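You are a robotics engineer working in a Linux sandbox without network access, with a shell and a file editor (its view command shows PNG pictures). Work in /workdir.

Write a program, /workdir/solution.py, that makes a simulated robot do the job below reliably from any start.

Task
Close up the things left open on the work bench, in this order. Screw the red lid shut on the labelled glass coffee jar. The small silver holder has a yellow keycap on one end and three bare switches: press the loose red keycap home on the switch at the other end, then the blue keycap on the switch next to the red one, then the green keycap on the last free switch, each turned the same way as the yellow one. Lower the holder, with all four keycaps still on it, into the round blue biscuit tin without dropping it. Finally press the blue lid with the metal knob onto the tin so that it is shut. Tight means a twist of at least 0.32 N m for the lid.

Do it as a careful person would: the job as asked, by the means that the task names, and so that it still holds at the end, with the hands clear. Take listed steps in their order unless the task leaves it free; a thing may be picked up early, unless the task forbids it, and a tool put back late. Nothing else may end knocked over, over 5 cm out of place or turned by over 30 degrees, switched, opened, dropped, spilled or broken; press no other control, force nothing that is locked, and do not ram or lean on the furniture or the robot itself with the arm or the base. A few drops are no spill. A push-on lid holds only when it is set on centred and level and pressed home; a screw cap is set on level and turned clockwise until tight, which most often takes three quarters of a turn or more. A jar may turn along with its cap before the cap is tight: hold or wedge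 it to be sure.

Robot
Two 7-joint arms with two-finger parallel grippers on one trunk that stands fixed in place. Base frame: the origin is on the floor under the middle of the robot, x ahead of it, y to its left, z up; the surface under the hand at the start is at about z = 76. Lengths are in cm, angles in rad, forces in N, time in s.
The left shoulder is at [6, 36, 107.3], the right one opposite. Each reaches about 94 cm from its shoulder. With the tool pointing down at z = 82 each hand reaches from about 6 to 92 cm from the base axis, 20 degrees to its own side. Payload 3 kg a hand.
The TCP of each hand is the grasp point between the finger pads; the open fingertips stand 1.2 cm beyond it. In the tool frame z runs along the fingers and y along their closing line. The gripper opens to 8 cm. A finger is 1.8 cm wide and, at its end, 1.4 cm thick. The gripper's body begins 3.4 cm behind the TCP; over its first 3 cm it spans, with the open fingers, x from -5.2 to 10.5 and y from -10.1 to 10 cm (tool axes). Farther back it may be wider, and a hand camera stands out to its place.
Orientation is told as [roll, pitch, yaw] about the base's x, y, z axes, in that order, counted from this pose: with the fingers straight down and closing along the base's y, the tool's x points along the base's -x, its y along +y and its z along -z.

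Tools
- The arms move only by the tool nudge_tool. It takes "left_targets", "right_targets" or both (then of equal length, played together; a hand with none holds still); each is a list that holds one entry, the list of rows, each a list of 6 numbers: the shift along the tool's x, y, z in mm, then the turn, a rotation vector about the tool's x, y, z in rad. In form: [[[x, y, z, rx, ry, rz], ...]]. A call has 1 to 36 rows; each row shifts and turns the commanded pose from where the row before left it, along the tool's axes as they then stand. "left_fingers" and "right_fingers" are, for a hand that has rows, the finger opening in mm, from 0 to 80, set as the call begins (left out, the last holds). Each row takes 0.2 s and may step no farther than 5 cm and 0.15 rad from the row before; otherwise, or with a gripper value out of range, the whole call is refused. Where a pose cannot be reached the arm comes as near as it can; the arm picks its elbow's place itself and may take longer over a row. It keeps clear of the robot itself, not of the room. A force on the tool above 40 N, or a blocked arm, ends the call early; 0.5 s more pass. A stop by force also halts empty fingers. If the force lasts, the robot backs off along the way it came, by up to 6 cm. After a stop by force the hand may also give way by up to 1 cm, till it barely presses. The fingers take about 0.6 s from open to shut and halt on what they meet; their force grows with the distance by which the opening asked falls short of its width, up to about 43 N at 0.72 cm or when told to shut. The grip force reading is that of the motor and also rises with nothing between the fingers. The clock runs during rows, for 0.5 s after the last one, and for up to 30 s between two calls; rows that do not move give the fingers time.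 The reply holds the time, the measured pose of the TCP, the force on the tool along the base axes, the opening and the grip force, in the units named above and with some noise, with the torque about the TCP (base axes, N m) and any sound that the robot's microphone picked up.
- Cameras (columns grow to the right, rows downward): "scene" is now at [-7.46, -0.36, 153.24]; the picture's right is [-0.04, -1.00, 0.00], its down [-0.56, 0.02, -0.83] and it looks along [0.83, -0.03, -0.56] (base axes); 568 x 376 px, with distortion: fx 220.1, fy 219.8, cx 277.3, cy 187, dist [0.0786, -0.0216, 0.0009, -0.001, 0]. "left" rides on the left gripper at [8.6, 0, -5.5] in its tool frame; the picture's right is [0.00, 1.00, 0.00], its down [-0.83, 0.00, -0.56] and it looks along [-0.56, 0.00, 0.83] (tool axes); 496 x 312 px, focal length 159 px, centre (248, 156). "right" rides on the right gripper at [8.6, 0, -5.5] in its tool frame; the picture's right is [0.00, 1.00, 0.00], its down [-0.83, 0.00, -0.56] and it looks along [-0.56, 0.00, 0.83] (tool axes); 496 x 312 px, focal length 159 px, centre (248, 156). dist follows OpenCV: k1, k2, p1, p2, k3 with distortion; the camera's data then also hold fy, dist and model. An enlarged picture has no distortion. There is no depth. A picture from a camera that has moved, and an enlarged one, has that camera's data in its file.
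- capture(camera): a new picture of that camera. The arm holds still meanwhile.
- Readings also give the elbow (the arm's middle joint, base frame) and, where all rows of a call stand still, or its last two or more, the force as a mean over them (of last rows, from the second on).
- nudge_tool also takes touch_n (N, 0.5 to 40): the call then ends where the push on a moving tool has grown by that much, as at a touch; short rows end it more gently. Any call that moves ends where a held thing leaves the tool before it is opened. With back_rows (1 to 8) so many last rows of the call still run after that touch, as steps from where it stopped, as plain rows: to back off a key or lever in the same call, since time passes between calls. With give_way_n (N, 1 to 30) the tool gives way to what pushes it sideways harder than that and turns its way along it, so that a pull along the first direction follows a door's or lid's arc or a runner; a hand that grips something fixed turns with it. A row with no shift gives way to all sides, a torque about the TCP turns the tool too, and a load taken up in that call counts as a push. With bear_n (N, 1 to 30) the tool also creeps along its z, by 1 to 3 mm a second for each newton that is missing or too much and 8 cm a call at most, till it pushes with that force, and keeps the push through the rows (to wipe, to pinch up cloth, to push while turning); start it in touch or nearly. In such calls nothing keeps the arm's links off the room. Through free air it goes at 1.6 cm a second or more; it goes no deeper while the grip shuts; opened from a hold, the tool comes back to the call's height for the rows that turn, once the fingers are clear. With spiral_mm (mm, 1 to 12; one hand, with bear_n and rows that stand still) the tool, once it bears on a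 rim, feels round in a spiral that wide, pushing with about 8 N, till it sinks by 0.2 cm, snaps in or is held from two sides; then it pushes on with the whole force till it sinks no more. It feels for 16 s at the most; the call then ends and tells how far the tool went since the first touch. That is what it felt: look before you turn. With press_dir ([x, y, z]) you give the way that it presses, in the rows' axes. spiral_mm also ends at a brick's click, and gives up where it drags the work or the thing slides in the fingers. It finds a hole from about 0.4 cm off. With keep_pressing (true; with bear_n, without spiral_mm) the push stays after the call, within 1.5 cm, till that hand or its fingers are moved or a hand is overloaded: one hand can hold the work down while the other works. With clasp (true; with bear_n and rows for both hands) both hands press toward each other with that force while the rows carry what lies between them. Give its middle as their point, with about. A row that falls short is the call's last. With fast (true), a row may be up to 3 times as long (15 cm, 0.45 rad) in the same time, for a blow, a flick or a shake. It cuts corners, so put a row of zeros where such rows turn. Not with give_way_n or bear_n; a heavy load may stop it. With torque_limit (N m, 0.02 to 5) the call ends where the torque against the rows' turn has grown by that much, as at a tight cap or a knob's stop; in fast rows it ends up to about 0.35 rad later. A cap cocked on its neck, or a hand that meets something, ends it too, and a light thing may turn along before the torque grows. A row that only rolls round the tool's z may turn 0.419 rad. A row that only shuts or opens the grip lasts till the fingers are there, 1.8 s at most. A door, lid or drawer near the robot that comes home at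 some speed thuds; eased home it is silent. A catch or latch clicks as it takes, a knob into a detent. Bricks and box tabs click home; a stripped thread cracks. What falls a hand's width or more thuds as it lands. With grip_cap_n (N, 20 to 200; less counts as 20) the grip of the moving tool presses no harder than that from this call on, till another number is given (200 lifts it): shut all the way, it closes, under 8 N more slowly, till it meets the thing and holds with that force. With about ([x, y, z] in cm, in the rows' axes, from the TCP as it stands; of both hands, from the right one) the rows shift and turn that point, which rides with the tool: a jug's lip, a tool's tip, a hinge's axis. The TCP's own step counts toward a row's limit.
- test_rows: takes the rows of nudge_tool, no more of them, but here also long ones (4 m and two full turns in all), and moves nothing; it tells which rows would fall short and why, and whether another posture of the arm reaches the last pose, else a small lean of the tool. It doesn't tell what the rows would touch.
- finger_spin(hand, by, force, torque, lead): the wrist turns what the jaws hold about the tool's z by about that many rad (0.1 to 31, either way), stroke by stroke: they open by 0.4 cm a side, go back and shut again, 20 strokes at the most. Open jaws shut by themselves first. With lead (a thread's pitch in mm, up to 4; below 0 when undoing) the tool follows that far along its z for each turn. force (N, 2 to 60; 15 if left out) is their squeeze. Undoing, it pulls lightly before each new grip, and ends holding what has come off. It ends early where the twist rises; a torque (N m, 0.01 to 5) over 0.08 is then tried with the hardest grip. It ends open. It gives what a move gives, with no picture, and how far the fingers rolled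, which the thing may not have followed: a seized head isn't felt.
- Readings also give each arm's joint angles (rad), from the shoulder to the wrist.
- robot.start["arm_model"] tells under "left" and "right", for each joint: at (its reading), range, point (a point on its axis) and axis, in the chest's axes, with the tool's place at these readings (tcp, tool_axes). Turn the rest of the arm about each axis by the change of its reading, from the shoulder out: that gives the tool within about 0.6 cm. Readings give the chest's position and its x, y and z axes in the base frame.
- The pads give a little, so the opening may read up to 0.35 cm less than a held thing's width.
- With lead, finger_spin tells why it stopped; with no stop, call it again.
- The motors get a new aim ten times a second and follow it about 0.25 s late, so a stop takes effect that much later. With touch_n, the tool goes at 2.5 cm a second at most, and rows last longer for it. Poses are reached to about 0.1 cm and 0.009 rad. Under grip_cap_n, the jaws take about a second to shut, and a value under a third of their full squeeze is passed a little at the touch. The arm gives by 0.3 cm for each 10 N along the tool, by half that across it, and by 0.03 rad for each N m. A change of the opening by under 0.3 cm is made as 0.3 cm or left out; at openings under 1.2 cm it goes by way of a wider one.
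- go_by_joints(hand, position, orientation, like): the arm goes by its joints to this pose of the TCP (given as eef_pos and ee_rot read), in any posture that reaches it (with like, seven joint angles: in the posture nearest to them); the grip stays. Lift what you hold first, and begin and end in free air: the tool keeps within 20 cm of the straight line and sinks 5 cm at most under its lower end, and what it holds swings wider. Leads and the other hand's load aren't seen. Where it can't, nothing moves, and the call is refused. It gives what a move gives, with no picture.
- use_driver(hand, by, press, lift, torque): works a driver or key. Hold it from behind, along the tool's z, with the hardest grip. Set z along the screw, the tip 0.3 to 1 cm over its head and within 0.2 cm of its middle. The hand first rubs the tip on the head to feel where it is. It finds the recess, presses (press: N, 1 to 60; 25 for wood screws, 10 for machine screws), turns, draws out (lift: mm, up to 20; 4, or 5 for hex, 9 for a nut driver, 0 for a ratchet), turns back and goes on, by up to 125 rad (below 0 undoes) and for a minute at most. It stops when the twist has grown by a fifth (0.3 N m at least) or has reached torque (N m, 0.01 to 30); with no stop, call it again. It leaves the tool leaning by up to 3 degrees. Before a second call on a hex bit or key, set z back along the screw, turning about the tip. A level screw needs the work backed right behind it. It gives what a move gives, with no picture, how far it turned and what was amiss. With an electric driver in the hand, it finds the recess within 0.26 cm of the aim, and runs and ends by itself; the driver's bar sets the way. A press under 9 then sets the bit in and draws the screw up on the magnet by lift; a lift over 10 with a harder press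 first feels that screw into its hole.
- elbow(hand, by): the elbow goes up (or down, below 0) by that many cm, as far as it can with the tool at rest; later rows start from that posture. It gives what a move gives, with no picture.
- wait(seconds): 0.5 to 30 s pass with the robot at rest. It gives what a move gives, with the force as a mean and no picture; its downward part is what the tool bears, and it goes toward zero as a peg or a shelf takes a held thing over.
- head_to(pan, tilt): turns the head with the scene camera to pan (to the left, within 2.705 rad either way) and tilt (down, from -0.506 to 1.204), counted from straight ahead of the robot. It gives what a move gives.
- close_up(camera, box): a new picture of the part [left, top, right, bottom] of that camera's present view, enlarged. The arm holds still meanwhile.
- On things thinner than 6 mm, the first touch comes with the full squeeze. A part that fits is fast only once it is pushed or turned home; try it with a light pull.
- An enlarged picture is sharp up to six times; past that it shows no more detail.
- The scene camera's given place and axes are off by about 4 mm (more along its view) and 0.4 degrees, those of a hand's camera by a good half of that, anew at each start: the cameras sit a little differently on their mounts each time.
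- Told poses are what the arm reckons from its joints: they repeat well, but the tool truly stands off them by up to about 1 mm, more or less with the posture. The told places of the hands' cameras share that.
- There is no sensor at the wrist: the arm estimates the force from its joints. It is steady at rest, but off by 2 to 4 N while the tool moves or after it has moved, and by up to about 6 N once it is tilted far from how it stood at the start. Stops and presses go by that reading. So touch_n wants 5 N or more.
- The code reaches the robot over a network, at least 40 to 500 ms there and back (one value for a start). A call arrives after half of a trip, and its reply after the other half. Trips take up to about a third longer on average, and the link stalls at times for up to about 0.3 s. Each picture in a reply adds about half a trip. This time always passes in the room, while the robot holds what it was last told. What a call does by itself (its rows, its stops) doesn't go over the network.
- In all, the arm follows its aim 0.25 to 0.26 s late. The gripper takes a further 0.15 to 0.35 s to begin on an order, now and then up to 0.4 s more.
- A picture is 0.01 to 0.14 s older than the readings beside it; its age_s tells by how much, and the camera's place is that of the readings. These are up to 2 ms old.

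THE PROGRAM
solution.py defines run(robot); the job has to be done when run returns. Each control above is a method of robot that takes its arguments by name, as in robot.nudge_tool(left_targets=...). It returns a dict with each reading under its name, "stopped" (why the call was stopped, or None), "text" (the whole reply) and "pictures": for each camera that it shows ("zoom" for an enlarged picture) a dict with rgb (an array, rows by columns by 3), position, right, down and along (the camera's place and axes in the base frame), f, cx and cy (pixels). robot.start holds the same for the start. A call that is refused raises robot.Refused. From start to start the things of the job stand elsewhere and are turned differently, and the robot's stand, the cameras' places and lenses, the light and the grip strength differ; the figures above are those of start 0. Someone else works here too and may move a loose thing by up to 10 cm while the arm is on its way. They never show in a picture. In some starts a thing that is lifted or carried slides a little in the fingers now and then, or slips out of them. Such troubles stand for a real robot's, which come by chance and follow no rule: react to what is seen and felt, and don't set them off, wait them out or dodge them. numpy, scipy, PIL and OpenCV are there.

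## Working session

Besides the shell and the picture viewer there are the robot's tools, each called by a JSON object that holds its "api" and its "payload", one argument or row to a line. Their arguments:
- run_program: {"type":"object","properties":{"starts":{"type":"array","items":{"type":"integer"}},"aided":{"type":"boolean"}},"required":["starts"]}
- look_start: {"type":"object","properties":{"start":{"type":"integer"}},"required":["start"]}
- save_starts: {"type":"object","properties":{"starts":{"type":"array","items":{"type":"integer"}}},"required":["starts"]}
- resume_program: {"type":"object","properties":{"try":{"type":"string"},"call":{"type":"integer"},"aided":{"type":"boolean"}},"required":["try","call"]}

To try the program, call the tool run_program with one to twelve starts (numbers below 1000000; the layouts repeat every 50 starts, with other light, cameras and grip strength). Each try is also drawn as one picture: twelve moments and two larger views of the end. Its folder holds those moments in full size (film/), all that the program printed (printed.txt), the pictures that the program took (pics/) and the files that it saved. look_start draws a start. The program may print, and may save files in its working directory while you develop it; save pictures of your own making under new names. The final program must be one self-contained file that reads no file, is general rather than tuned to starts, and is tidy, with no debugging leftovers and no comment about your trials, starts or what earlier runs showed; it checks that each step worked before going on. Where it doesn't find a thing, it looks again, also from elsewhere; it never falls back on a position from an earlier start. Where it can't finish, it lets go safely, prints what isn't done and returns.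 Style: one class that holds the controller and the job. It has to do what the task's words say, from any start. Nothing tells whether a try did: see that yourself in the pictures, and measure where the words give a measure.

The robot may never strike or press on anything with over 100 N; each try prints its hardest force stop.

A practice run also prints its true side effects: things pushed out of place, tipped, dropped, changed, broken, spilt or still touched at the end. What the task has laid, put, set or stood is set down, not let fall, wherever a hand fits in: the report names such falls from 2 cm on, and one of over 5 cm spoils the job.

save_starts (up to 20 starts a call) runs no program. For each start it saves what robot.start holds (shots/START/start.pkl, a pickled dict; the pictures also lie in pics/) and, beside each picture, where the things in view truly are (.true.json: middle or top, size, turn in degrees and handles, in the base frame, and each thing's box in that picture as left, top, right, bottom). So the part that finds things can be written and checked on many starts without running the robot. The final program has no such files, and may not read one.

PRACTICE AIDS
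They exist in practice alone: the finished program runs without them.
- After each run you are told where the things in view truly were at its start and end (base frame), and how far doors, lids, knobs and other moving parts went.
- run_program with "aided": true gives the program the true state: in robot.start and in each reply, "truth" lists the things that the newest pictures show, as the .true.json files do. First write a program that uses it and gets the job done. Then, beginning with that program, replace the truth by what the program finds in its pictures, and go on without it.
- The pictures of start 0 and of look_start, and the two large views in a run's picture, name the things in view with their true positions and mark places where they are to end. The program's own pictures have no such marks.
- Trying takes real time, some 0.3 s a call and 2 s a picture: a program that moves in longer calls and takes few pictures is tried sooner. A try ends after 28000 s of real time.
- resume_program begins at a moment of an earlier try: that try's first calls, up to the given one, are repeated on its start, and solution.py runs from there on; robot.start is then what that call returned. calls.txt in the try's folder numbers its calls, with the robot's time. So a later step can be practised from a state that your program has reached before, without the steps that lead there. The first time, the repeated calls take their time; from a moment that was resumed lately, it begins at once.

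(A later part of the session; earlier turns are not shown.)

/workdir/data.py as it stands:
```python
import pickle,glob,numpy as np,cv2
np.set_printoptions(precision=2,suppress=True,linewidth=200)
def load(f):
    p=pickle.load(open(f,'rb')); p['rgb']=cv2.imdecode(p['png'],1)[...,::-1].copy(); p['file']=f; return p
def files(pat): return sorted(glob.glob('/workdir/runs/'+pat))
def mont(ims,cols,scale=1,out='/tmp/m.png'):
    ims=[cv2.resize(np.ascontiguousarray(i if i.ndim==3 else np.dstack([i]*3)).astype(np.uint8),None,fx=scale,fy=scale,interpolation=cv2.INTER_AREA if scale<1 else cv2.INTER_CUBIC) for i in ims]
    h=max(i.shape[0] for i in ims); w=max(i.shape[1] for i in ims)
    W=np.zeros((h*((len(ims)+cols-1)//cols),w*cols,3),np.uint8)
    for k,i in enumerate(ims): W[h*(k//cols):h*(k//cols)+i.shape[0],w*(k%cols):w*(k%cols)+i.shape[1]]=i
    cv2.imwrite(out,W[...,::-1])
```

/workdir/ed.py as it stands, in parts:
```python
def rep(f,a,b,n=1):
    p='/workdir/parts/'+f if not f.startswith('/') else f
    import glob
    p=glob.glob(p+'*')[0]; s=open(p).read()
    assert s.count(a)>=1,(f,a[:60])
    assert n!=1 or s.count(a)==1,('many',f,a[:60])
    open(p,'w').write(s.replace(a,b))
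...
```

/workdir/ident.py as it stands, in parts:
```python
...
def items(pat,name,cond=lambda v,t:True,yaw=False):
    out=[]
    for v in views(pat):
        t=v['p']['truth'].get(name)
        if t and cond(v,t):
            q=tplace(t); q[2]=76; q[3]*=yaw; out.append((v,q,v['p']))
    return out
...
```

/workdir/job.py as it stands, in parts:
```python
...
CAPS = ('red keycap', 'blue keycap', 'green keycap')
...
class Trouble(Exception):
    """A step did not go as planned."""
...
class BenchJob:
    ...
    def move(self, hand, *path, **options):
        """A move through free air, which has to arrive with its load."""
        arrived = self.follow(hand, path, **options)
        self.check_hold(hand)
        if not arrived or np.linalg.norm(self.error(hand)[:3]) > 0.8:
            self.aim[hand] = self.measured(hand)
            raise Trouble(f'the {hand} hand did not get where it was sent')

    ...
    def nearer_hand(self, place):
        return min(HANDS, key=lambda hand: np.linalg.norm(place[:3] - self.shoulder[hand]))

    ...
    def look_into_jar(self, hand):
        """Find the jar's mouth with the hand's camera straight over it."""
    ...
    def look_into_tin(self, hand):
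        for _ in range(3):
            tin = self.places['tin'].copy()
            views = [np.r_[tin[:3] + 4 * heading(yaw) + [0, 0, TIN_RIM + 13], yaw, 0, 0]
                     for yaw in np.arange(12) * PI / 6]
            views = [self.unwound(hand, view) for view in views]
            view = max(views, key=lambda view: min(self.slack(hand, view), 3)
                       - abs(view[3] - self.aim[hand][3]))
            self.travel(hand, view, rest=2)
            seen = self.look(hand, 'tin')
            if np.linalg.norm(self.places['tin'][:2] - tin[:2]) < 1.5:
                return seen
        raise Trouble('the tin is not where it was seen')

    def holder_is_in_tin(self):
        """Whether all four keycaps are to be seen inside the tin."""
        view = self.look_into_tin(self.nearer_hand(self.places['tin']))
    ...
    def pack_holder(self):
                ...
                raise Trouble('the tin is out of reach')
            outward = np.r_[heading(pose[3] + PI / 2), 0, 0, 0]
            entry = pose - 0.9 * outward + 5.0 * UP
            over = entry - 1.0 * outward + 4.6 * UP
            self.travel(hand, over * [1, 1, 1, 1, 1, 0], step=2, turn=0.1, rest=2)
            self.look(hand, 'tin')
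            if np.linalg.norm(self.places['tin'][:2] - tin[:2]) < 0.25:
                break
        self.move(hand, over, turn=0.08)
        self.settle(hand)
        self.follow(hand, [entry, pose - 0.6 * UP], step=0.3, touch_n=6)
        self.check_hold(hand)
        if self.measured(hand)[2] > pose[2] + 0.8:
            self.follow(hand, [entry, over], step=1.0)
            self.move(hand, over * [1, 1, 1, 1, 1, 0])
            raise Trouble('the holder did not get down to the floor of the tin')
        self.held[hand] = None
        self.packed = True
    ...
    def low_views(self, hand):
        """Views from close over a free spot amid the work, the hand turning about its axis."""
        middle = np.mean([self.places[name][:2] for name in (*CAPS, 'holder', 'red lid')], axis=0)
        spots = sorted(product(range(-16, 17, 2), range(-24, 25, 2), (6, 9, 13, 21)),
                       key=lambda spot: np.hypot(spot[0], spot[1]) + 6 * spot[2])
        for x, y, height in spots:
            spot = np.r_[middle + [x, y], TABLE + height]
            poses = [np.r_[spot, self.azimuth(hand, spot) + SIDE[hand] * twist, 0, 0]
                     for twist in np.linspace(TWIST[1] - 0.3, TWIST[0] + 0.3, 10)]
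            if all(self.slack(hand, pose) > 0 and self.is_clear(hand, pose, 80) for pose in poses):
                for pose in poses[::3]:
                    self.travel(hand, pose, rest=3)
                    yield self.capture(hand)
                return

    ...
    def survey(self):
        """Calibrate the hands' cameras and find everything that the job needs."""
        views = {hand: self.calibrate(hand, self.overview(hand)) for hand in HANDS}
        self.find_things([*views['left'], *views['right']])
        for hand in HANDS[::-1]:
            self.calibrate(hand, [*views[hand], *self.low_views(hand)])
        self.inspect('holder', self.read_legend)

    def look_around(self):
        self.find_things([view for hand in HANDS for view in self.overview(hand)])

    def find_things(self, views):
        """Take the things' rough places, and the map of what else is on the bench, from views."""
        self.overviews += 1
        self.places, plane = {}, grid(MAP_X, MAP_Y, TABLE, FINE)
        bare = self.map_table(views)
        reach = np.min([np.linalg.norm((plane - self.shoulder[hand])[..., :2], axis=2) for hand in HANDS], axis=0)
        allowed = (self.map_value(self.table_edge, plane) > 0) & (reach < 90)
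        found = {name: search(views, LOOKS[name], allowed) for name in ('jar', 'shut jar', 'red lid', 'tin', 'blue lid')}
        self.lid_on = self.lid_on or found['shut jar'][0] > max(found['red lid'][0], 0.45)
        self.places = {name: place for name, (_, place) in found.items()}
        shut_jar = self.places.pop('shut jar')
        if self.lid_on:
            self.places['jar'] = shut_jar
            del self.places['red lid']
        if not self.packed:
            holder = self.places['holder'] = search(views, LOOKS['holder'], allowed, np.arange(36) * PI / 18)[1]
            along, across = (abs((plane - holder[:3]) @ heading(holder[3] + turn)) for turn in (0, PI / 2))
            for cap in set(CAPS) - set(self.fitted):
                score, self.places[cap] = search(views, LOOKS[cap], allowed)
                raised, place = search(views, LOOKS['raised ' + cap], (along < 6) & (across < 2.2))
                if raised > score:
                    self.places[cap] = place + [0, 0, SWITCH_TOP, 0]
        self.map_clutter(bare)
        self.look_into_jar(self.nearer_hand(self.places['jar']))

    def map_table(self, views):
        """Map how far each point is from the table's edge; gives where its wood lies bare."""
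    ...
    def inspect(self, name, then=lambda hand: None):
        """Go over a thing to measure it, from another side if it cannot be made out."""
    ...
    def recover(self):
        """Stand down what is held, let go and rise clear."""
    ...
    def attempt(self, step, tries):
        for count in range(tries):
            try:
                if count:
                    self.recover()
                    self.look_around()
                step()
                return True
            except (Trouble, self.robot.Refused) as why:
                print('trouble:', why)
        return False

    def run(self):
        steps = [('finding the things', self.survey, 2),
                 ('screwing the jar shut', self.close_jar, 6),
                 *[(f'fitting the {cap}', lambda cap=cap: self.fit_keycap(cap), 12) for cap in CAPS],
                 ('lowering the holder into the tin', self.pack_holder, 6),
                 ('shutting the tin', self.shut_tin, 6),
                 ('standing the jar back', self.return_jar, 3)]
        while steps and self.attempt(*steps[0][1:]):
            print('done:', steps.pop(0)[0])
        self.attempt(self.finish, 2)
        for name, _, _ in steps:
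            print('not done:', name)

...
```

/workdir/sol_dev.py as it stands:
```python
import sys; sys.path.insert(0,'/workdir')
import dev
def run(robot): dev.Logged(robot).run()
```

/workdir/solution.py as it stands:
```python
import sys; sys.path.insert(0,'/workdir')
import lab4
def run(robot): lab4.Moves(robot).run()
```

```bash
cd /workdir && cat ed.py build.sh && python3 - <<'E'
from ed import *
rep('60','''        middle = np.mean([self.places[name][:2] for name in (*CAPS, 'holder', 'red lid')], axis=0)
''','''        small = [place for name, place in self.places.items() if name in (*CAPS, 'holder', 'red lid')]
        middle = np.mean(small or list(self.places.values()), axis=0)[:2]
''')
rep('60','''        """Calibrate the hands' cameras and find everything that the job needs."""''','''        """Calibrate the hands' cameras and find everything that the job still needs."""''')
rep('60','''        self.inspect('holder', self.read_legend)

''','''
''')
rep('60','''        self.look_into_jar(self.nearer_hand(self.places['jar']))

''','''        with suppress(Trouble):     # the jar is measured again before it is used
            self.look_into_jar(self.nearer_hand(self.places['jar']))

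''')
rep('90','''                if count:
                    self.recover()
                    self.look_around()
''','''                if count:
                    self.recover()
                    (self.look_around if count % 2 else self.survey)()
''')
rep('90','''        steps = [('finding the things', self.survey, 2),
''','''        steps = [('finding the things', self.survey, 3),
                 ('reading the yellow keycap', lambda: self.inspect('holder', self.read_legend), 5),
''')
rep('50','''        for _ in range(3):
            tin = self.places['tin'].copy()
            merit, pose''','''        for _ in range(5):
            tin = self.places['tin'].copy()
            merit, pose''')
rep('50','''                break
        self.move(hand, over, turn=0.08)''','''                break
        else:
            raise Trouble('the tin is not where it was seen')
        self.move(hand, over, turn=0.08)''')
E
sh build.sh; cp sol_dev.py solution.py
```

```text
def rep(f,a,b,n=1):
    p='/workdir/parts/'+f if not f.startswith('/') else f
    import glob
    p=glob.glob(p+'*')[0]; s=open(p).read()
    assert s.count(a)>=1,(f,a[:60])
    assert n!=1 or s.count(a)==1,('many',f,a[:60])
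    open(p,'w').write(s.replace(a,b))
def cut(f,a,b,new):
    import glob
    p=glob.glob('/workdir/parts/'+f+'*')[0]; s=open(p).read()
    i=s.index(a); j=s.index(b,i) if b else len(s)
    open(p,'w').write(s[:i]+new+s[j:])
cd /workdir; cat parts/[0-9]*.py > job.py
```

{"api": "run_program", "payload": {
  "starts": [59,58,20016,100,104,157,212,319,421,523,627,729],
  "aided": true
}}

```text
start 59: the program ran to its end; ended at 616 s after 337 calls; force stops 1, the hardest at 40 N; side effects: none; picture: runs/041_start59/film.png
truly, at the start (base frame, cm): coffee jar middle [63.4, 38.5, 84.1], turned 48.0 degrees; keycap holder middle [69.1, 3.8, 77.0], turned 20.0 degrees; biscuit tin middle [70.0, -27.0, 80.2], turned -90.0 degrees; lid middle [49.0, 14.0, 77.3], turned -90.0 degrees; lid middle [50.5, -16.0, 77.7], turned -90.0 degrees; blue keycap middle [61.0, 10.0, 76.5], turned 0.0 degrees; green keycap middle [69.0, -10.0, 76.5], turned 0.0 degrees; notebook middle [98.8, -29.1, 127.6], turned -93.0 degrees; red keycap middle [69.0, 10.0, 76.5], turned 0.0 degrees; cell tester middle [75.0, 24.0, 77.8], turned -90.0 degrees; power bank box middle [92.8, -0.6, 136.5], turned -69.0 degrees
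truly, at the end (base frame, cm): coffee jar middle [64.0, 38.8, 84.1], turned 29.0 degrees; keycap holder middle [73.7, -25.3, 77.4], turned 104.0 degrees; biscuit tin middle [69.6, -27.1, 80.2], turned -90.0 degrees; cross screwdriver middle [45.0, -65.0, 77.5], turned -90.0 degrees; spare blue thumb stick middle [57.2, -59.0, 81.1], turned to 0.0 degrees (shut 0.0, open 22.0); spare orange thumb stick middle [57.2, -64.7, 81.1], turned to 0.0 degrees (shut 0.0, open 22.0); game controller middle [55.9, -62.0, 78.2], turned -90.0 degrees; lid middle [64.0, 38.8, 91.3], turned 77.0 degrees
truly, parts that move: spare blue thumb stick turns from 0 (shut) to 22 (open) degrees: 0 at the start, 0 to 0 on the way, 0 at the end; spare orange thumb stick turns from 0 (shut) to 22 (open) degrees: 0 at the start, 0 to 0 on the way, 0 at the end; spare direction pad slides from 0 (shut) to 2 (open) mm: -0 at the start, -0 to -0 on the way, -0 at the end; spare back bumper slides from 0 (shut) to 1 (open) mm: -0 at the start, -0 to -0 on the way, -0 at the end; charger switch turns from 10 (shut) to -10 (open) degrees: 10 at the start, 10 to 10 on the way, 10 at the end; test button slides from 0 (shut) to 2 (open) mm: -0 at the start, -0 to -0 on the way, -0 at the end; tester bay spring slides from 0 (shut) to 3 (open) mm: -0 at the start, -0 to -0 on the way, -0 at the end; charger bay two spring slides from 0 (shut) to 3 (open) mm: -0 at the start, -0 to -0 on the way, -0 at the end

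start 58: the program ran to its end; ended at 562 s after 284 calls; force stops 0; side effects: none; picture: runs/041_start58/film.png
truly, at the start (base frame, cm): coffee jar middle [40.8, 29.8, 84.1], turned 144.0 degrees; keycap holder middle [67.0, 7.9, 77.0], turned -157.0 degrees; biscuit tin middle [65.0, -22.0, 80.2], turned -90.0 degrees; lid middle [44.0, 19.0, 77.3], turned -90.0 degrees; notebook middle [93.8, -24.1, 127.6], turned -93.0 degrees; blue keycap middle [56.0, 15.0, 76.5], turned 0.0 degrees; green keycap middle [64.0, -5.0, 76.5], turned 0.0 degrees; red keycap middle [64.0, 15.0, 76.5], turned 0.0 degrees; test button middle [70.0, 31.2, 78.1], slid to -0.0 (shut 0.0, open 0.2); lid middle [45.5, -11.0, 77.7], turned -90.0 degrees; cell tester middle [70.0, 29.0, 77.8], turned -90.0 degrees; yellow keycap middle [63.4, 6.3, 78.5], turned -157.0 degrees; controller dock middle [84.0, -31.0, 78.1], turned -90.0 degrees; microfibre cloth middle [90.9, 32.4, 127.0], its own corners [[77.4, 49.3, 122.8], [77.9, 17.1, 122.3], [106.2, 16.1, 127.4], [106.4, 48.5, 127.3]], 94% lying open; charger switch middle [72.0, 41.6, 78.9], turned to 10.0 degrees (shut 10.0, open -10.0); ramekin middle [89.0, -15.5, 78.3], turned -90.0 degrees
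truly, at the end (base frame, cm): coffee jar middle [40.9, 29.9, 84.1], turned 127.0 degrees; keycap holder middle [62.8, -25.2, 77.4], turned 134.0 degrees; biscuit tin middle [65.6, -21.6, 80.2], turned -90.0 degrees; cross screwdriver middle [40.0, -60.0, 77.5], turned -90.0 degrees; lid middle [40.9, 29.9, 91.3], turned 10.0 degrees; game controller middle [50.9, -57.0, 78.2], turned -90.0 degrees
truly, parts that move: test button slides from 0 (shut) to 2 (open) mm: -0 at the start, -0 to -0 on the way, -0 at the end; charger switch turns from 10 (shut) to -10 (open) degrees: 10 at the start, 10 to 10 on the way, 10 at the end; spare blue thumb stick turns from 0 (shut) to 22 (open) degrees: 0 at the start, 0 to 0 on the way, 0 at the end; spare orange thumb stick turns from 0 (shut) to 22 (open) degrees: 0 at the start, 0 to 0 on the way, 0 at the end; spare direction pad slides from 0 (shut) to 2 (open) mm: -0 at the start, -0 to -0 on the way, -0 at the end; spare back bumper slides from 0 (shut) to 1 (open) mm: -0 at the start, -0 to -0 on the way, -0 at the end; spare next bumper slides from 0 (shut) to 1 (open) mm: -0 at the start, -0 to -0 on the way, -0 at the end; spare brake trigger slides from 0 (shut) to 4 (open) mm: -0 at the start, -0 to -0 on the way, -0 at the end

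start 20016: the program ran to its end; ended at 683 s after 334 calls; force stops 0; side effects: none; picture: runs/041_start20016/film.png
truly, at the start (base frame, cm): coffee jar middle [50.7, 41.5, 84.1], turned -30.0 degrees; keycap holder middle [69.5, 8.3, 77.0], turned -98.0 degrees; biscuit tin middle [65.0, -27.0, 80.2], turned -90.0 degrees; lid middle [44.0, 14.0, 77.3], turned -90.0 degrees; blue keycap middle [56.0, 10.0, 76.5], turned 0.0 degrees; notebook middle [93.8, -29.1, 127.6], turned -93.0 degrees; red keycap middle [64.0, 10.0, 76.5], turned 0.0 degrees; test button middle [70.0, 26.2, 78.1], slid to -0.0 (shut 0.0, open 0.2); cell tester middle [70.0, 24.0, 77.8], turned -90.0 degrees; yellow keycap middle [69.0, 4.4, 78.5], turned -98.0 degrees; lid middle [45.5, -16.0, 77.7], turned -90.0 degrees; green keycap middle [64.0, -10.0, 76.5], turned 0.0 degrees; controller dock middle [84.0, -36.0, 78.1], turned -90.0 degrees; charger switch middle [72.0, 36.6, 78.9], turned to 10.0 degrees (shut 10.0, open -10.0); spare direction pad middle [53.1, -57.1, 80.3], slid to -0.0 (shut 0.0, open 0.2); spare back bumper middle [55.5, -58.0, 79.8], slid to -0.0 (shut 0.0, open 0.1)
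truly, at the end (base frame, cm): coffee jar middle [50.9, 41.8, 84.1], turned -41.0 degrees; keycap holder middle [68.8, -25.4, 77.4], turned -75.0 degrees; biscuit tin middle [64.9, -27.2, 80.2], turned -90.0 degrees; lid middle [50.9, 41.8, 91.3], turned 94.0 degrees; cross screwdriver middle [40.0, -65.0, 77.5], turned -90.0 degrees; game controller middle [50.9, -62.0, 78.2], turned -90.0 degrees; sticky notes middle [63.5, 62.0, 76.5], turned -85.0 degrees
truly, parts that move: test button slides from 0 (shut) to 2 (open) mm: -0 at the start, -0 to -0 on the way, -0 at the end; charger switch turns from 10 (shut) to -10 (open) degrees: 10 at the start, 10 to 10 on the way, 10 at the end; spare direction pad slides from 0 (shut) to 2 (open) mm: -0 at the start, -0 to -0 on the way, -0 at the end; spare back bumper slides from 0 (shut) to 1 (open) mm: -0 at the start, -0 to -0 on the way, -0 at the end; spare blue thumb stick turns from 0 (shut) to 22 (open) degrees: 0 at the start, 0 to 0 on the way, 0 at the end; spare orange thumb stick turns from 0 (shut) to 22 (open) degrees: 0 at the start, 0 to 0 on the way, 0 at the end; spare brake trigger slides from 0 (shut) to 4 (open) mm: -0 at the start, -0 to -0 on the way, -0 at the end; spare next bumper slides from 0 (shut) to 1 (open) mm: -0 at the start, -0 to -0 on the way, -0 at the end

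start 100: the program ran to its end; ended at 753 s after 358 calls; force stops 0; side effects: none; picture: runs/041_start100/film.png
truly, at the start (base frame, cm): coffee jar middle [53.9, 33.1, 84.1], turned 174.0 degrees; keycap holder middle [71.3, 8.0, 77.0], turned -10.0 degrees; biscuit tin middle [70.0, -17.0, 80.2], turned -90.0 degrees; lid middle [49.0, 24.0, 77.3], turned -90.0 degrees; blue keycap middle [61.0, 20.0, 76.5], turned 0.0 degrees; red keycap middle [69.0, 20.0, 76.5], turned 0.0 degrees; cell tester middle [75.0, 34.0, 77.8], turned -90.0 degrees; yellow keycap middle [75.1, 7.3, 78.5], turned -10.0 degrees; lid middle [50.5, -6.0, 77.7], turned -90.0 degrees; charger switch middle [77.0, 46.6, 78.9], turned to 10.0 degrees (shut 10.0, open -10.0); green keycap middle [69.0, 0.0, 76.5], turned 0.0 degrees; microfibre cloth middle [95.9, 37.4, 127.0], its own corners [[82.4, 54.3, 122.8], [82.9, 22.1, 122.3], [111.2, 21.2, 127.4], [111.4, 53.5, 127.3]], 94% lying open; spare direction pad middle [58.1, -47.1, 80.3], slid to -0.0 (shut 0.0, open 0.2); spare blue thumb stick middle [57.2, -48.9, 81.1], turned to 0.0 degrees (shut 0.0, open 22.0); power bank box middle [92.8, 9.4, 136.5], turned -69.0 degrees
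truly, at the end (base frame, cm): coffee jar middle [53.7, 32.6, 84.1], turned 139.0 degrees; keycap holder middle [72.3, -13.9, 77.4], turned 135.0 degrees; biscuit tin middle [69.7, -17.4, 80.2], turned -90.0 degrees; cross screwdriver middle [45.0, -55.0, 77.5], turned -90.0 degrees; lid middle [53.7, 32.6, 91.3], turned 29.0 degrees; spare orange thumb stick middle [57.2, -54.6, 81.1], turned to 0.0 degrees (shut 0.0, open 22.0); game controller middle [55.9, -52.0, 78.2], turned -90.0 degrees
truly, parts that move: charger switch turns from 10 (shut) to -10 (open) degrees: 10 at the start, 10 to 10 on the way, 10 at the end; spare direction pad slides from 0 (shut) to 2 (open) mm: -0 at the start, -0 to -0 on the way, -0 at the end; spare blue thumb stick turns from 0 (shut) to 22 (open) degrees: 0 at the start, 0 to 0 on the way, 0 at the end; spare orange thumb stick turns from 0 (shut) to 22 (open) degrees: 0 at the start, 0 to 0 on the way, 0 at the end; test button slides from 0 (shut) to 2 (open) mm: -0 at the start, -0 to -0 on the way, -0 at the end; kitchen scale tare button slides from 0 (shut) to 2 (open) mm: -0 at the start, -0 to -0 on the way, -0 at the end; left dock contact slides from 0 (shut) to 2 (open) mm: -0 at the start, -0 to -0 on the way, -0 at the end; tester bay spring slides from 0 (shut) to 3 (open) mm: -0 at the start, -0 to -0 on the way, -0 at the end

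start 104: the program ran to its end; ended at 758 s after 340 calls; force stops 0; side effects: none; picture: runs/041_start104/film.png
truly, at the start (base frame, cm): coffee jar middle [53.6, 48.9, 84.1], turned 24.0 degrees; keycap holder middle [71.9, 6.4, 77.0], turned -166.0 degrees; biscuit tin middle [70.0, -17.0, 80.2], turned -90.0 degrees; lid middle [50.5, -6.0, 77.7], turned -90.0 degrees; green keycap middle [69.0, 0.0, 76.5], turned 0.0 degrees; yellow keycap middle [68.1, 5.4, 78.5], turned -166.0 degrees; microfibre cloth middle [95.9, 37.4, 127.0], its own corners [[82.4, 54.3, 122.8], [82.9, 22.1, 122.3], [111.2, 21.2, 127.4], [111.4, 53.5, 127.3]], 94% lying open; lid middle [49.0, 24.0, 77.3], turned -90.0 degrees; test button middle [75.0, 36.2, 78.1], slid to -0.0 (shut 0.0, open 0.2); charger switch middle [77.0, 46.6, 78.9], turned to 10.0 degrees (shut 10.0, open -10.0); spare direction pad middle [58.1, -47.1, 80.3], slid to -0.0 (shut 0.0, open 0.2); cell tester middle [75.0, 34.0, 77.8], turned -90.0 degrees; spare blue thumb stick middle [57.2, -48.9, 81.1], turned to 0.0 degrees (shut 0.0, open 22.0); spare back bumper middle [60.5, -48.0, 79.8], slid to -0.0 (shut 0.0, open 0.1); blue keycap middle [61.0, 20.0, 76.5], turned 0.0 degrees
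truly, at the end (base frame, cm): coffee jar middle [53.5, 49.0, 84.1], turned 12.0 degrees; keycap holder middle [73.1, -14.4, 77.4], turned -59.0 degrees; biscuit tin middle [69.6, -17.2, 80.2], turned -90.0 degrees; lid middle [53.5, 49.0, 91.3], turned 100.0 degrees; cross screwdriver middle [45.0, -55.0, 77.5], turned -90.0 degrees; game controller middle [55.9, -52.0, 78.2], turned -90.0 degrees
truly, parts that move: test button slides from 0 (shut) to 2 (open) mm: -0 at the start, -0 to -0 on the way, -0 at the end; charger switch turns from 10 (shut) to -10 (open) degrees: 10 at the start, 10 to 10 on the way, 10 at the end; spare direction pad slides from 0 (shut) to 2 (open) mm: -0 at the start, -0 to -0 on the way, -0 at the end; spare blue thumb stick turns from 0 (shut) to 22 (open) degrees: 0 at the start, 0 to 0 on the way, 0 at the end; spare back bumper slides from 0 (shut) to 1 (open) mm: -0 at the start, -0 to -0 on the way, -0 at the end; spare orange thumb stick turns from 0 (shut) to 22 (open) degrees: 0 at the start, 0 to 0 on the way, 0 at the end; spare next bumper slides from 0 (shut) to 1 (open) mm: -0 at the start, -0 to -0 on the way, -0 at the end; kitchen scale tare button slides from 0 (shut) to 2 (open) mm: -0 at the start, -0 to -0 on the way, -0 at the end
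trouble: the green keycap lies awkwardly

start 157: the program ran to its end; ended at 584 s after 323 calls; force stops 0; side effects: none; picture: runs/041_start157/film.png
truly, at the start (base frame, cm): coffee jar middle [47.5, 34.6, 84.1], turned -177.0 degrees; keycap holder middle [64.6, 8.1, 77.0], turned 27.0 degrees; biscuit tin middle [70.0, -22.0, 80.2], turned -90.0 degrees; test button middle [75.0, 31.2, 78.1], slid to -0.0 (shut 0.0, open 0.2); charger switch middle [77.0, 41.6, 78.9], turned to 10.0 degrees (shut 10.0, open -10.0); cell tester middle [75.0, 29.0, 77.8], turned -90.0 degrees; lid middle [49.0, 19.0, 77.3], turned -90.0 degrees; lid middle [50.5, -11.0, 77.7], turned -90.0 degrees; blue keycap middle [61.0, 15.0, 76.5], turned 0.0 degrees; red keycap middle [69.0, 15.0, 76.5], turned 0.0 degrees; yellow keycap middle [68.1, 9.9, 78.5], turned 27.0 degrees; cell charger middle [82.0, 45.0, 78.1], turned -90.0 degrees; microfibre cloth middle [95.9, 32.4, 127.0], its own corners [[82.4, 49.3, 122.8], [82.9, 17.1, 122.3], [111.2, 16.1, 127.4], [111.4, 48.5, 127.3]], 94% lying open; spare direction pad middle [58.1, -52.1, 80.3], slid to -0.0 (shut 0.0, open 0.2); spare blue thumb stick middle [57.2, -54.0, 81.1], turned to 0.0 degrees (shut 0.0, open 22.0); rechargeable cell middle [90.5, 34.7, 76.9], turned 7.0 degrees
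truly, at the end (base frame, cm): coffee jar middle [47.3, 34.5, 84.1], turned 170.0 degrees; keycap holder middle [73.2, -19.5, 77.4], turned 120.0 degrees; biscuit tin middle [69.8, -22.3, 80.2], turned -90.0 degrees; lid middle [47.3, 34.5, 91.3], turned 34.0 degrees; cross screwdriver middle [45.0, -60.0, 77.5], turned -90.0 degrees; game controller middle [55.9, -57.0, 78.2], turned -90.0 degrees
truly, parts that move: test button slides from 0 (shut) to 2 (open) mm: -0 at the start, -0 to -0 on the way, -0 at the end; charger switch turns from 10 (shut) to -10 (open) degrees: 10 at the start, 10 to 10 on the way, 10 at the end; spare direction pad slides from 0 (shut) to 2 (open) mm: -0 at the start, -0 to -0 on the way, -0 at the end; spare blue thumb stick turns from 0 (shut) to 22 (open) degrees: 0 at the start, 0 to 0 on the way, 0 at the end; spare orange thumb stick turns from 0 (shut) to 22 (open) degrees: 0 at the start, 0 to 0 on the way, 0 at the end; tester bay spring slides from 0 (shut) to 3 (open) mm: -0 at the start, -0 to -0 on the way, -0 at the end; left dock contact slides from 0 (shut) to 2 (open) mm: -0 at the start, -0 to -0 on the way, -0 at the end; right dock contact slides from 0 (shut) to 2 (open) mm: -0 at the start, -0 to -0 on the way, -0 at the end

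start 212: the program ran to its end; ended at 582 s after 285 calls; force stops 0; side effects: none; picture: runs/041_start212/film.png
truly, at the start (base frame, cm): coffee jar middle [57.5, 27.9, 84.1], turned 160.0 degrees; keycap holder middle [66.8, 3.3, 77.0], turned -5.0 degrees; biscuit tin middle [65.0, -27.0, 80.2], turned -90.0 degrees; test button middle [70.0, 26.2, 78.1], slid to -0.0 (shut 0.0, open 0.2); cell tester middle [70.0, 24.0, 77.8], turned -90.0 degrees; red keycap middle [64.0, 10.0, 76.5], turned 0.0 degrees; yellow keycap middle [70.7, 3.0, 78.5], turned -5.0 degrees; microfibre cloth middle [90.9, 27.4, 127.0], its own corners [[77.4, 44.3, 122.8], [77.9, 12.1, 122.3], [106.2, 11.1, 127.4], [106.4, 43.5, 127.3]], 94% lying open; blue keycap middle [56.0, 10.0, 76.5], turned 0.0 degrees; charger switch middle [72.0, 36.6, 78.9], turned to 10.0 degrees (shut 10.0, open -10.0); rechargeable cell middle [86.6, 21.0, 76.9], turned 7.0 degrees; rechargeable cell middle [86.2, 23.9, 76.9], turned 7.0 degrees; rechargeable cell middle [85.9, 26.8, 76.9], turned 7.0 degrees; cell tray middle [86.0, 25.5, 76.5], turned -83.0 degrees; rechargeable cell middle [85.5, 29.7, 76.9], turned 7.0 degrees; lid middle [44.0, 14.0, 77.3], turned -90.0 degrees
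truly, at the end (base frame, cm): coffee jar middle [57.7, 27.7, 84.1], turned 137.0 degrees; keycap holder middle [68.6, -25.3, 77.4], turned 105.0 degrees; biscuit tin middle [64.7, -27.2, 80.2], turned -90.0 degrees; cross screwdriver middle [40.0, -65.0, 77.5], turned -90.0 degrees; game controller middle [50.9, -62.0, 78.2], turned -90.0 degrees; lid middle [57.7, 27.7, 91.3], turned 66.0 degrees; sticky notes middle [63.5, 62.0, 76.5], turned -85.0 degrees
truly, parts that move: test button slides from 0 (shut) to 2 (open) mm: -0 at the start, -0 to -0 on the way, -0 at the end; charger switch turns from 10 (shut) to -10 (open) degrees: 10 at the start, 10 to 10 on the way, 10 at the end; spare blue thumb stick turns from 0 (shut) to 22 (open) degrees: 0 at the start, 0 to 0 on the way, 0 at the end; spare orange thumb stick turns from 0 (shut) to 22 (open) degrees: 0 at the start, 0 to 0 on the way, 0 at the end; spare direction pad slides from 0 (shut) to 2 (open) mm: -0 at the start, -0 to -0 on the way, -0 at the end; tester bay spring slides from 0 (shut) to 3 (open) mm: -0 at the start, -0 to -0 on the way, -0 at the end; spare back bumper slides from 0 (shut) to 1 (open) mm: -0 at the start, -0 to -0 on the way, -0 at the end; spare brake trigger slides from 0 (shut) to 4 (open) mm: -0 at the start, -0 to -0 on the way, -0 at the end

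start 319: the program ran to its end; ended at 686 s after 305 calls; force stops 0; side effects: none; picture: runs/041_start319/film.png
truly, at the start (base frame, cm): coffee jar middle [58.5, 30.6, 84.1], turned -165.0 degrees; keycap holder middle [68.8, 7.3, 77.0], turned 15.0 degrees; biscuit tin middle [70.0, -22.0, 80.2], turned -90.0 degrees; notebook middle [98.8, -24.1, 127.6], turned -93.0 degrees; lid middle [49.0, 19.0, 77.3], turned -90.0 degrees; blue keycap middle [61.0, 15.0, 76.5], turned 0.0 degrees; red keycap middle [69.0, 15.0, 76.5], turned 0.0 degrees; microfibre cloth middle [95.9, 32.4, 127.0], its own corners [[82.4, 49.3, 122.8], [82.9, 17.1, 122.3], [111.2, 16.1, 127.4], [111.4, 48.5, 127.3]], 94% lying open; yellow keycap middle [72.6, 8.3, 78.5], turned 15.0 degrees; cell tester middle [75.0, 29.0, 77.8], turned -90.0 degrees; lid middle [50.5, -11.0, 77.7], turned -90.0 degrees; spare direction pad middle [58.1, -52.1, 80.3], slid to -0.0 (shut 0.0, open 0.2); power bank box middle [92.8, 4.4, 136.5], turned -69.0 degrees; spare blue thumb stick middle [57.2, -54.0, 81.1], turned to 0.0 degrees (shut 0.0, open 22.0); spare back bumper middle [60.5, -53.0, 79.8], slid to -0.0 (shut 0.0, open 0.1)
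truly, at the end (base frame, cm): coffee jar middle [58.6, 30.7, 84.1], turned -178.0 degrees; keycap holder middle [73.0, -19.6, 77.4], turned 120.0 degrees; biscuit tin middle [69.6, -22.3, 80.2], turned -90.0 degrees; cross screwdriver middle [45.0, -60.0, 77.5], turned -90.0 degrees; spare blue thumb stick middle [57.2, -54.0, 81.1], turned to 0.0 degrees (shut 0.0, open 22.0); spare orange thumb stick middle [57.2, -59.7, 81.1], turned to 0.0 degrees (shut 0.0, open 22.0); spare direction pad middle [58.1, -52.1, 80.3], slid to -0.0 (shut 0.0, open 0.2); game controller middle [55.9, -57.0, 78.2], turned -90.0 degrees; lid middle [58.6, 30.7, 91.3], turned 78.0 degrees
truly, parts that move: spare direction pad slides from 0 (shut) to 2 (open) mm: -0 at the start, -0 to -0 on the way, -0 at the end; spare blue thumb stick turns from 0 (shut) to 22 (open) degrees: 0 at the start, 0 to 0 on the way, 0 at the end; spare back bumper slides from 0 (shut) to 1 (open) mm: -0 at the start, -0 to -0 on the way, -0 at the end; spare orange thumb stick turns from 0 (shut) to 22 (open) degrees: 0 at the start, 0 to 0 on the way, 0 at the end; charger switch turns from 10 (shut) to -10 (open) degrees: 10 at the start, 10 to 10 on the way, 10 at the end; test button slides from 0 (shut) to 2 (open) mm: -0 at the start, -0 to -0 on the way, -0 at the end; tester bay spring slides from 0 (shut) to 3 (open) mm: -0 at the start, -0 to -0 on the way, -0 at the end; left dock contact slides from 0 (shut) to 2 (open) mm: -0 at the start, -0 to -0 on the way, -0 at the end

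start 421: the program ran to its end; ended at 654 s after 326 calls; force stops 0; side effects: none; picture: runs/041_start421/film.png
truly, at the start (base frame, cm): coffee jar middle [48.7, 29.1, 84.1], turned -47.0 degrees; keycap holder middle [79.4, -1.2, 77.0], turned 57.0 degrees; biscuit tin middle [75.0, -27.0, 80.2], turned -90.0 degrees; lid middle [55.5, -16.0, 77.7], turned -90.0 degrees; lid middle [54.0, 14.0, 77.3], turned -90.0 degrees; spare direction pad middle [63.1, -57.1, 80.3], slid to -0.0 (shut 0.0, open 0.2); spare blue thumb stick middle [62.2, -59.0, 81.1], turned to 0.0 degrees (shut 0.0, open 22.0); spare back bumper middle [65.5, -58.0, 79.8], slid to -0.0 (shut 0.0, open 0.1); green keycap middle [74.0, -10.0, 76.5], turned 0.0 degrees; blue keycap middle [66.0, 10.0, 76.5], turned 0.0 degrees; game controller middle [60.9, -62.0, 78.2], turned -90.0 degrees; spare orange thumb stick middle [62.2, -64.7, 81.1], turned to 0.0 degrees (shut 0.0, open 22.0)
truly, at the end (base frame, cm): coffee jar middle [49.0, 29.1, 84.1], turned -59.0 degrees; keycap holder middle [78.0, -24.5, 77.4], turned 122.0 degrees; biscuit tin middle [74.6, -27.3, 80.2], turned -90.0 degrees; lid middle [49.0, 29.1, 91.3], turned 30.0 degrees; cross screwdriver middle [50.0, -65.0, 77.5], turned -90.0 degrees; spare blue thumb stick middle [62.2, -59.0, 81.1], turned to 0.0 degrees (shut 0.0, open 22.0); spare orange thumb stick middle [62.2, -64.7, 81.1], turned to 0.0 degrees (shut 0.0, open 22.0); spare direction pad middle [63.1, -57.1, 80.3], slid to -0.0 (shut 0.0, open 0.2); game controller middle [60.9, -62.0, 78.2], turned -90.0 degrees
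truly, parts that move: spare direction pad slides from 0 (shut) to 2 (open) mm: -0 at the start, -0 to -0 on the way, -0 at the end; spare blue thumb stick turns from 0 (shut) to 22 (open) degrees: 0 at the start, 0 to 0 on the way, 0 at the end; spare back bumper slides from 0 (shut) to 1 (open) mm: -0 at the start, -0 to -0 on the way, -0 at the end; spare orange thumb stick turns from 0 (shut) to 22 (open) degrees: 0 at the start, 0 to 0 on the way, 0 at the end; charger switch turns from 10 (shut) to -10 (open) degrees: 10 at the start, 10 to 10 on the way, 10 at the end; test button slides from 0 (shut) to 2 (open) mm: -0 at the start, -0 to -0 on the way, -0 at the end; tester bay spring slides from 0 (shut) to 3 (open) mm: -0 at the start, -0 to -0 on the way, -0 at the end; spare brake trigger slides from 0 (shut) to 4 (open) mm: -0 at the start, -0 to -0 on the way, -0 at the end

start 523: the program ran to its end; ended at 763 s after 420 calls; force stops 1, the hardest at 40 N; side effects: none; picture: runs/041_start523/film.png
truly, at the start (base frame, cm): coffee jar middle [66.5, 46.8, 84.1], turned 144.0 degrees; keycap holder middle [74.5, 10.5, 77.0], turned 157.0 degrees; biscuit tin middle [70.0, -17.0, 80.2], turned -90.0 degrees; green keycap middle [69.0, 0.0, 76.5], turned 0.0 degrees; power bank box middle [92.8, 9.4, 136.5], turned -69.0 degrees; lid middle [49.0, 24.0, 77.3], turned -90.0 degrees; lid middle [50.5, -6.0, 77.7], turned -90.0 degrees; microfibre cloth middle [95.9, 37.4, 127.0], its own corners [[82.4, 54.3, 122.8], [82.9, 22.1, 122.3], [111.2, 21.2, 127.4], [111.4, 53.5, 127.3]], 94% lying open; test button middle [75.0, 36.2, 78.1], slid to -0.0 (shut 0.0, open 0.2); charger switch middle [77.0, 46.6, 78.9], turned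 to 10.0 degrees (shut 10.0, open -10.0); cell tester middle [75.0, 34.0, 77.8], turned -90.0 degrees; blue keycap middle [61.0, 20.0, 76.5], turned 0.0 degrees; spray bottle trigger middle [107.5, -8.8, 98.5], turned to -0.0 degrees (shut 0.0, open 20.0); yellow keycap middle [70.9, 12.0, 78.5], turned 157.0 degrees; red keycap middle [69.0, 20.0, 76.5], turned 0.0 degrees
truly, at the end (base frame, cm): coffee jar middle [66.9, 47.3, 84.1], turned 127.0 degrees; keycap holder middle [73.0, -14.3, 77.4], turned -60.0 degrees; biscuit tin middle [70.0, -17.0, 80.2], turned -90.0 degrees; cross screwdriver middle [45.0, -55.0, 77.5], turned -90.0 degrees; game controller middle [55.9, -52.0, 78.2], turned -90.0 degrees; lid middle [66.9, 47.3, 91.3], turned 88.0 degrees
truly, parts that move: test button slides from 0 (shut) to 2 (open) mm: -0 at the start, -0 to -0 on the way, -0 at the end; charger switch turns from 10 (shut) to -10 (open) degrees: 10 at the start, 10 to 10 on the way, 10 at the end; spray bottle trigger turns from 0 (shut) to 20 (open) degrees: -0 at the start, -0 to -0 on the way, -0 at the end; spare orange thumb stick turns from 0 (shut) to 22 (open) degrees: 0 at the start, 0 to 0 on the way, 0 at the end; spare blue thumb stick turns from 0 (shut) to 22 (open) degrees: 0 at the start, 0 to 0 on the way, 0 at the end; spare direction pad slides from 0 (shut) to 2 (open) mm: -0 at the start, -0 to -0 on the way, -0 at the end; spare next bumper slides from 0 (shut) to 1 (open) mm: -0 at the start, -0 to -0 on the way, -0 at the end; spare back bumper slides from 0 (shut) to 1 (open) mm: -0 at the start, -0 to -0 on the way, -0 at the end

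start 627: the program ran to its end; ended at 636 s after 357 calls; force stops 0; side effects: none; picture: runs/041_start627/film.png
truly, at the start (base frame, cm): coffee jar middle [53.6, 49.8, 84.1], turned 72.0 degrees; keycap holder middle [68.0, 9.3, 77.0], turned 171.0 degrees; biscuit tin middle [65.0, -17.0, 80.2], turned -90.0 degrees; lid middle [45.5, -6.0, 77.7], turned -90.0 degrees; lid middle [44.0, 24.0, 77.3], turned -90.0 degrees; green keycap middle [64.0, 0.0, 76.5], turned 0.0 degrees; blue keycap middle [56.0, 20.0, 76.5], turned 0.0 degrees; spare direction pad middle [53.1, -47.1, 80.3], slid to -0.0 (shut 0.0, open 0.2); spare blue thumb stick middle [52.2, -48.9, 81.1], turned to 0.0 degrees (shut 0.0, open 22.0); spare back bumper middle [55.5, -48.0, 79.8], slid to -0.0 (shut 0.0, open 0.1); yellow keycap middle [64.1, 9.9, 78.5], turned 171.0 degrees; red keycap middle [64.0, 20.0, 76.5], turned 0.0 degrees
truly, at the end (base frame, cm): coffee jar middle [53.5, 50.1, 84.1], turned 59.0 degrees; keycap holder middle [62.9, -20.2, 77.4], turned 135.0 degrees; biscuit tin middle [65.7, -16.4, 80.2], turned -90.0 degrees; lid middle [53.5, 50.1, 91.3], turned 100.0 degrees; cross screwdriver middle [40.0, -55.0, 77.5], turned -90.0 degrees; spare orange thumb stick middle [52.2, -54.6, 81.1], turned to 0.0 degrees (shut 0.0, open 22.0); game controller middle [50.9, -52.0, 78.2], turned -90.0 degrees
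truly, parts that move: spare direction pad slides from 0 (shut) to 2 (open) mm: -0 at the start, -0 to -0 on the way, -0 at the end; spare blue thumb stick turns from 0 (shut) to 22 (open) degrees: 0 at the start, 0 to 0 on the way, 0 at the end; spare back bumper slides from 0 (shut) to 1 (open) mm: -0 at the start, -0 to -0 on the way, -0 at the end; spare orange thumb stick turns from 0 (shut) to 22 (open) degrees: 0 at the start, 0 to 0 on the way, 0 at the end; spare next bumper slides from 0 (shut) to 1 (open) mm: -0 at the start, -0 to -0 on the way, -0 at the end; kitchen scale tare button slides from 0 (shut) to 2 (open) mm: -0 at the start, -0 to -0 on the way, -0 at the end; test button slides from 0 (shut) to 2 (open) mm: -0 at the start, -0 to -0 on the way, -0 at the end; charger switch turns from 10 (shut) to -10 (open) degrees: 10 at the start, 10 to 10 on the way, 10 at the end

start 729: the program ran to its end; ended at 1002 s after 547 calls; force stops 1, the hardest at 40 N; side effects: none; picture: runs/041_start729/film.png
truly, at the start (base frame, cm): coffee jar middle [43.8, 39.0, 84.1], turned 84.0 degrees; keycap holder middle [69.0, 5.3, 77.0], turned -45.0 degrees; biscuit tin middle [70.0, -22.0, 80.2], turned -90.0 degrees; lid middle [49.0, 19.0, 77.3], turned -90.0 degrees; green keycap middle [69.0, -5.0, 76.5], turned 0.0 degrees; lid middle [50.5, -11.0, 77.7], turned -90.0 degrees; blue keycap middle [61.0, 15.0, 76.5], turned 0.0 degrees; yellow keycap middle [71.8, 2.5, 78.5], turned -45.0 degrees; test button middle [75.0, 31.2, 78.1], slid to -0.0 (shut 0.0, open 0.2); cell tester middle [75.0, 29.0, 77.8], turned -90.0 degrees; red keycap middle [69.0, 15.0, 76.5], turned 0.0 degrees; charger switch middle [77.0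, 41.6, 78.9], turned to 10.0 degrees (shut 10.0, open -10.0); controller dock middle [89.0, -31.0, 78.1], turned -90.0 degrees; ramekin middle [94.0, -15.5, 78.3], turned -90.0 degrees; spare direction pad middle [58.1, -52.1, 80.3], slid to -0.0 (shut 0.0, open 0.2); spray bottle trigger middle [107.5, -13.9, 98.5], turned to -0.0 degrees (shut 0.0, open 20.0)
truly, at the end (base frame, cm): coffee jar middle [45.3, 39.0, 84.1], turned 72.0 degrees; keycap holder middle [67.9, -25.4, 77.4], turned -46.0 degrees; biscuit tin middle [70.5, -21.7, 80.2], turned -90.0 degrees; lid middle [45.3, 39.0, 91.3], turned 90.0 degrees; cross screwdriver middle [45.0, -60.0, 77.5], turned -90.0 degrees; game controller middle [55.9, -57.0, 78.2], turned -90.0 degrees
truly, parts that move: test button slides from 0 (shut) to 2 (open) mm: -0 at the start, -0 to -0 on the way, -0 at the end; charger switch turns from 10 (shut) to -10 (open) degrees: 10 at the start, 10 to 10 on the way, 10 at the end; spare direction pad slides from 0 (shut) to 2 (open) mm: -0 at the start, -0 to -0 on the way, -0 at the end; spray bottle trigger turns from 0 (shut) to 20 (open) degrees: -0 at the start, -0 to -0 on the way, -0 at the end; spare blue thumb stick turns from 0 (shut) to 22 (open) degrees: 0 at the start, 0 to 0 on the way, 0 at the end; spare orange thumb stick turns from 0 (shut) to 22 (open) degrees: 0 at the start, 0 to 0 on the way, 0 at the end; spare back bumper slides from 0 (shut) to 1 (open) mm: -0 at the start, -0 to -0 on the way, -0 at the end; spare next bumper slides from 0 (shut) to 1 (open) mm: -0 at the start, -0 to -0 on the way, -0 at the end
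trouble: the green keycap slipped
trouble: the green keycap lies awkwardly
```

```bash
cd /workdir && python3 chk.py 041; grep -h DRIFT runs/041*/log.txt | cut -c1-200; grep -n "TROUBLE" runs/041*/log.txt
```

```text
041_start100 r -4.0/1.5/-2 b -1.3/1.5/0 g 1.3/1.5/0 y 3.9/1.5/0 Htilt 0 Tz -0.08,-0.29 snaps 4 presses 3 putback 8 other set()
041_start104 r -3.9/1.5/0 b -1.3/1.5/0 g 1.3/1.5/-2 y 3.9/1.5/0 Htilt 0 Tz 0.01,0.17 snaps 4 presses 3 putback 3 other set()
041_start157 r -3.9/1.5/0 b -1.3/1.5/0 g 1.4/1.5/0 y 3.9/1.5/0 Htilt 0 Tz -0.15,-0.08,0.01 snaps 4 presses 3 putback 4 other set()
041_start20016 r -3.8/1.5/2 b -1.2/1.5/0 g 1.4/1.5/0 y 3.9/1.5/0 Htilt 0 Tz 0.11,0.12 snaps 4 presses 3 putback 4 other set()
041_start212 r -3.9/1.5/0 b -1.3/1.5/0 g 1.2/1.5/0 y 3.8/1.5/0 Htilt 0 Tz -0.46,-0.12 snaps 4 presses 3 putback 2 other set()
041_start319 r -3.9/1.5/0 b -1.3/1.5/0 g 1.3/1.5/0 y 3.9/1.5/0 Htilt 0 Tz 0.0,-0.09 snaps 4 presses 3 putback 4 other set()
041_start421 r -3.9/1.5/0 b -1.3/1.5/0 g 1.3/1.5/0 y 3.9/1.5/0 Htilt 0 Tz 0.29,0.02 snaps 4 presses 3 putback 2 other set()
041_start523 r -3.9/1.5/0 b -1.3/1.5/0 g 1.3/1.5/0 y 3.9/1.5/0 Htilt 0 Tz 0.22,0.15 snaps 4 presses 4 putback 7 other set()
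041_start58 r -3.9/1.5/0 b -1.3/1.5/0 g 1.3/1.5/0 y 3.9/1.5/0 Htilt 0 Tz 0.09,-0.14,-0.17 snaps 4 presses 3 putback 2 other set()
041_start59 r -3.9/1.5/0 b -1.3/1.5/0 g 1.3/1.5/2 y 3.8/1.5/0 Htilt 0 Tz -0.52,-0.17 snaps 4 presses 3 putback 4 other set()
041_start627 r -4.0/1.5/0 b -1.3/1.5/0 g 1.3/1.5/0 y 3.8/1.5/0 Htilt 0 Tz -0.59,-0.22 snaps 4 presses 3 putback 6 other set()
041_start729 r -4.0/1.5/0 b -1.3/1.5/0 g 1.3/1.5/0 y 3.8/1.5/0 Htilt 0 Tz -0.02,0.04 snaps 4 presses 3 putback 10 other set()
DRIFT holder [72.8, -14.4, 78.1] -60.0 -> [73.2, -14.4, 77.4] -59.0 tilt 0
DRIFT holder [72.8, -19.5, 78.2] 120.0 -> [73.1, -19.5, 77.4] 120.0 tilt 0
DRIFT holder [77.8, -24.4, 78.1] 120.0 -> [78.2, -24.4, 77.4] 121.0 tilt 0
DRIFT holder [62.8, -25.2, 78.2] 135.0 -> [62.6, -25.4, 77.4] 133.0 tilt 0
runs/041_start104/log.txt:329:TROUBLE the green keycap lies awkwardly
runs/041_start729/log.txt:420:TROUBLE the green keycap slipped
runs/041_start729/log.txt:482:TROUBLE the green keycap lies awkwardly
```

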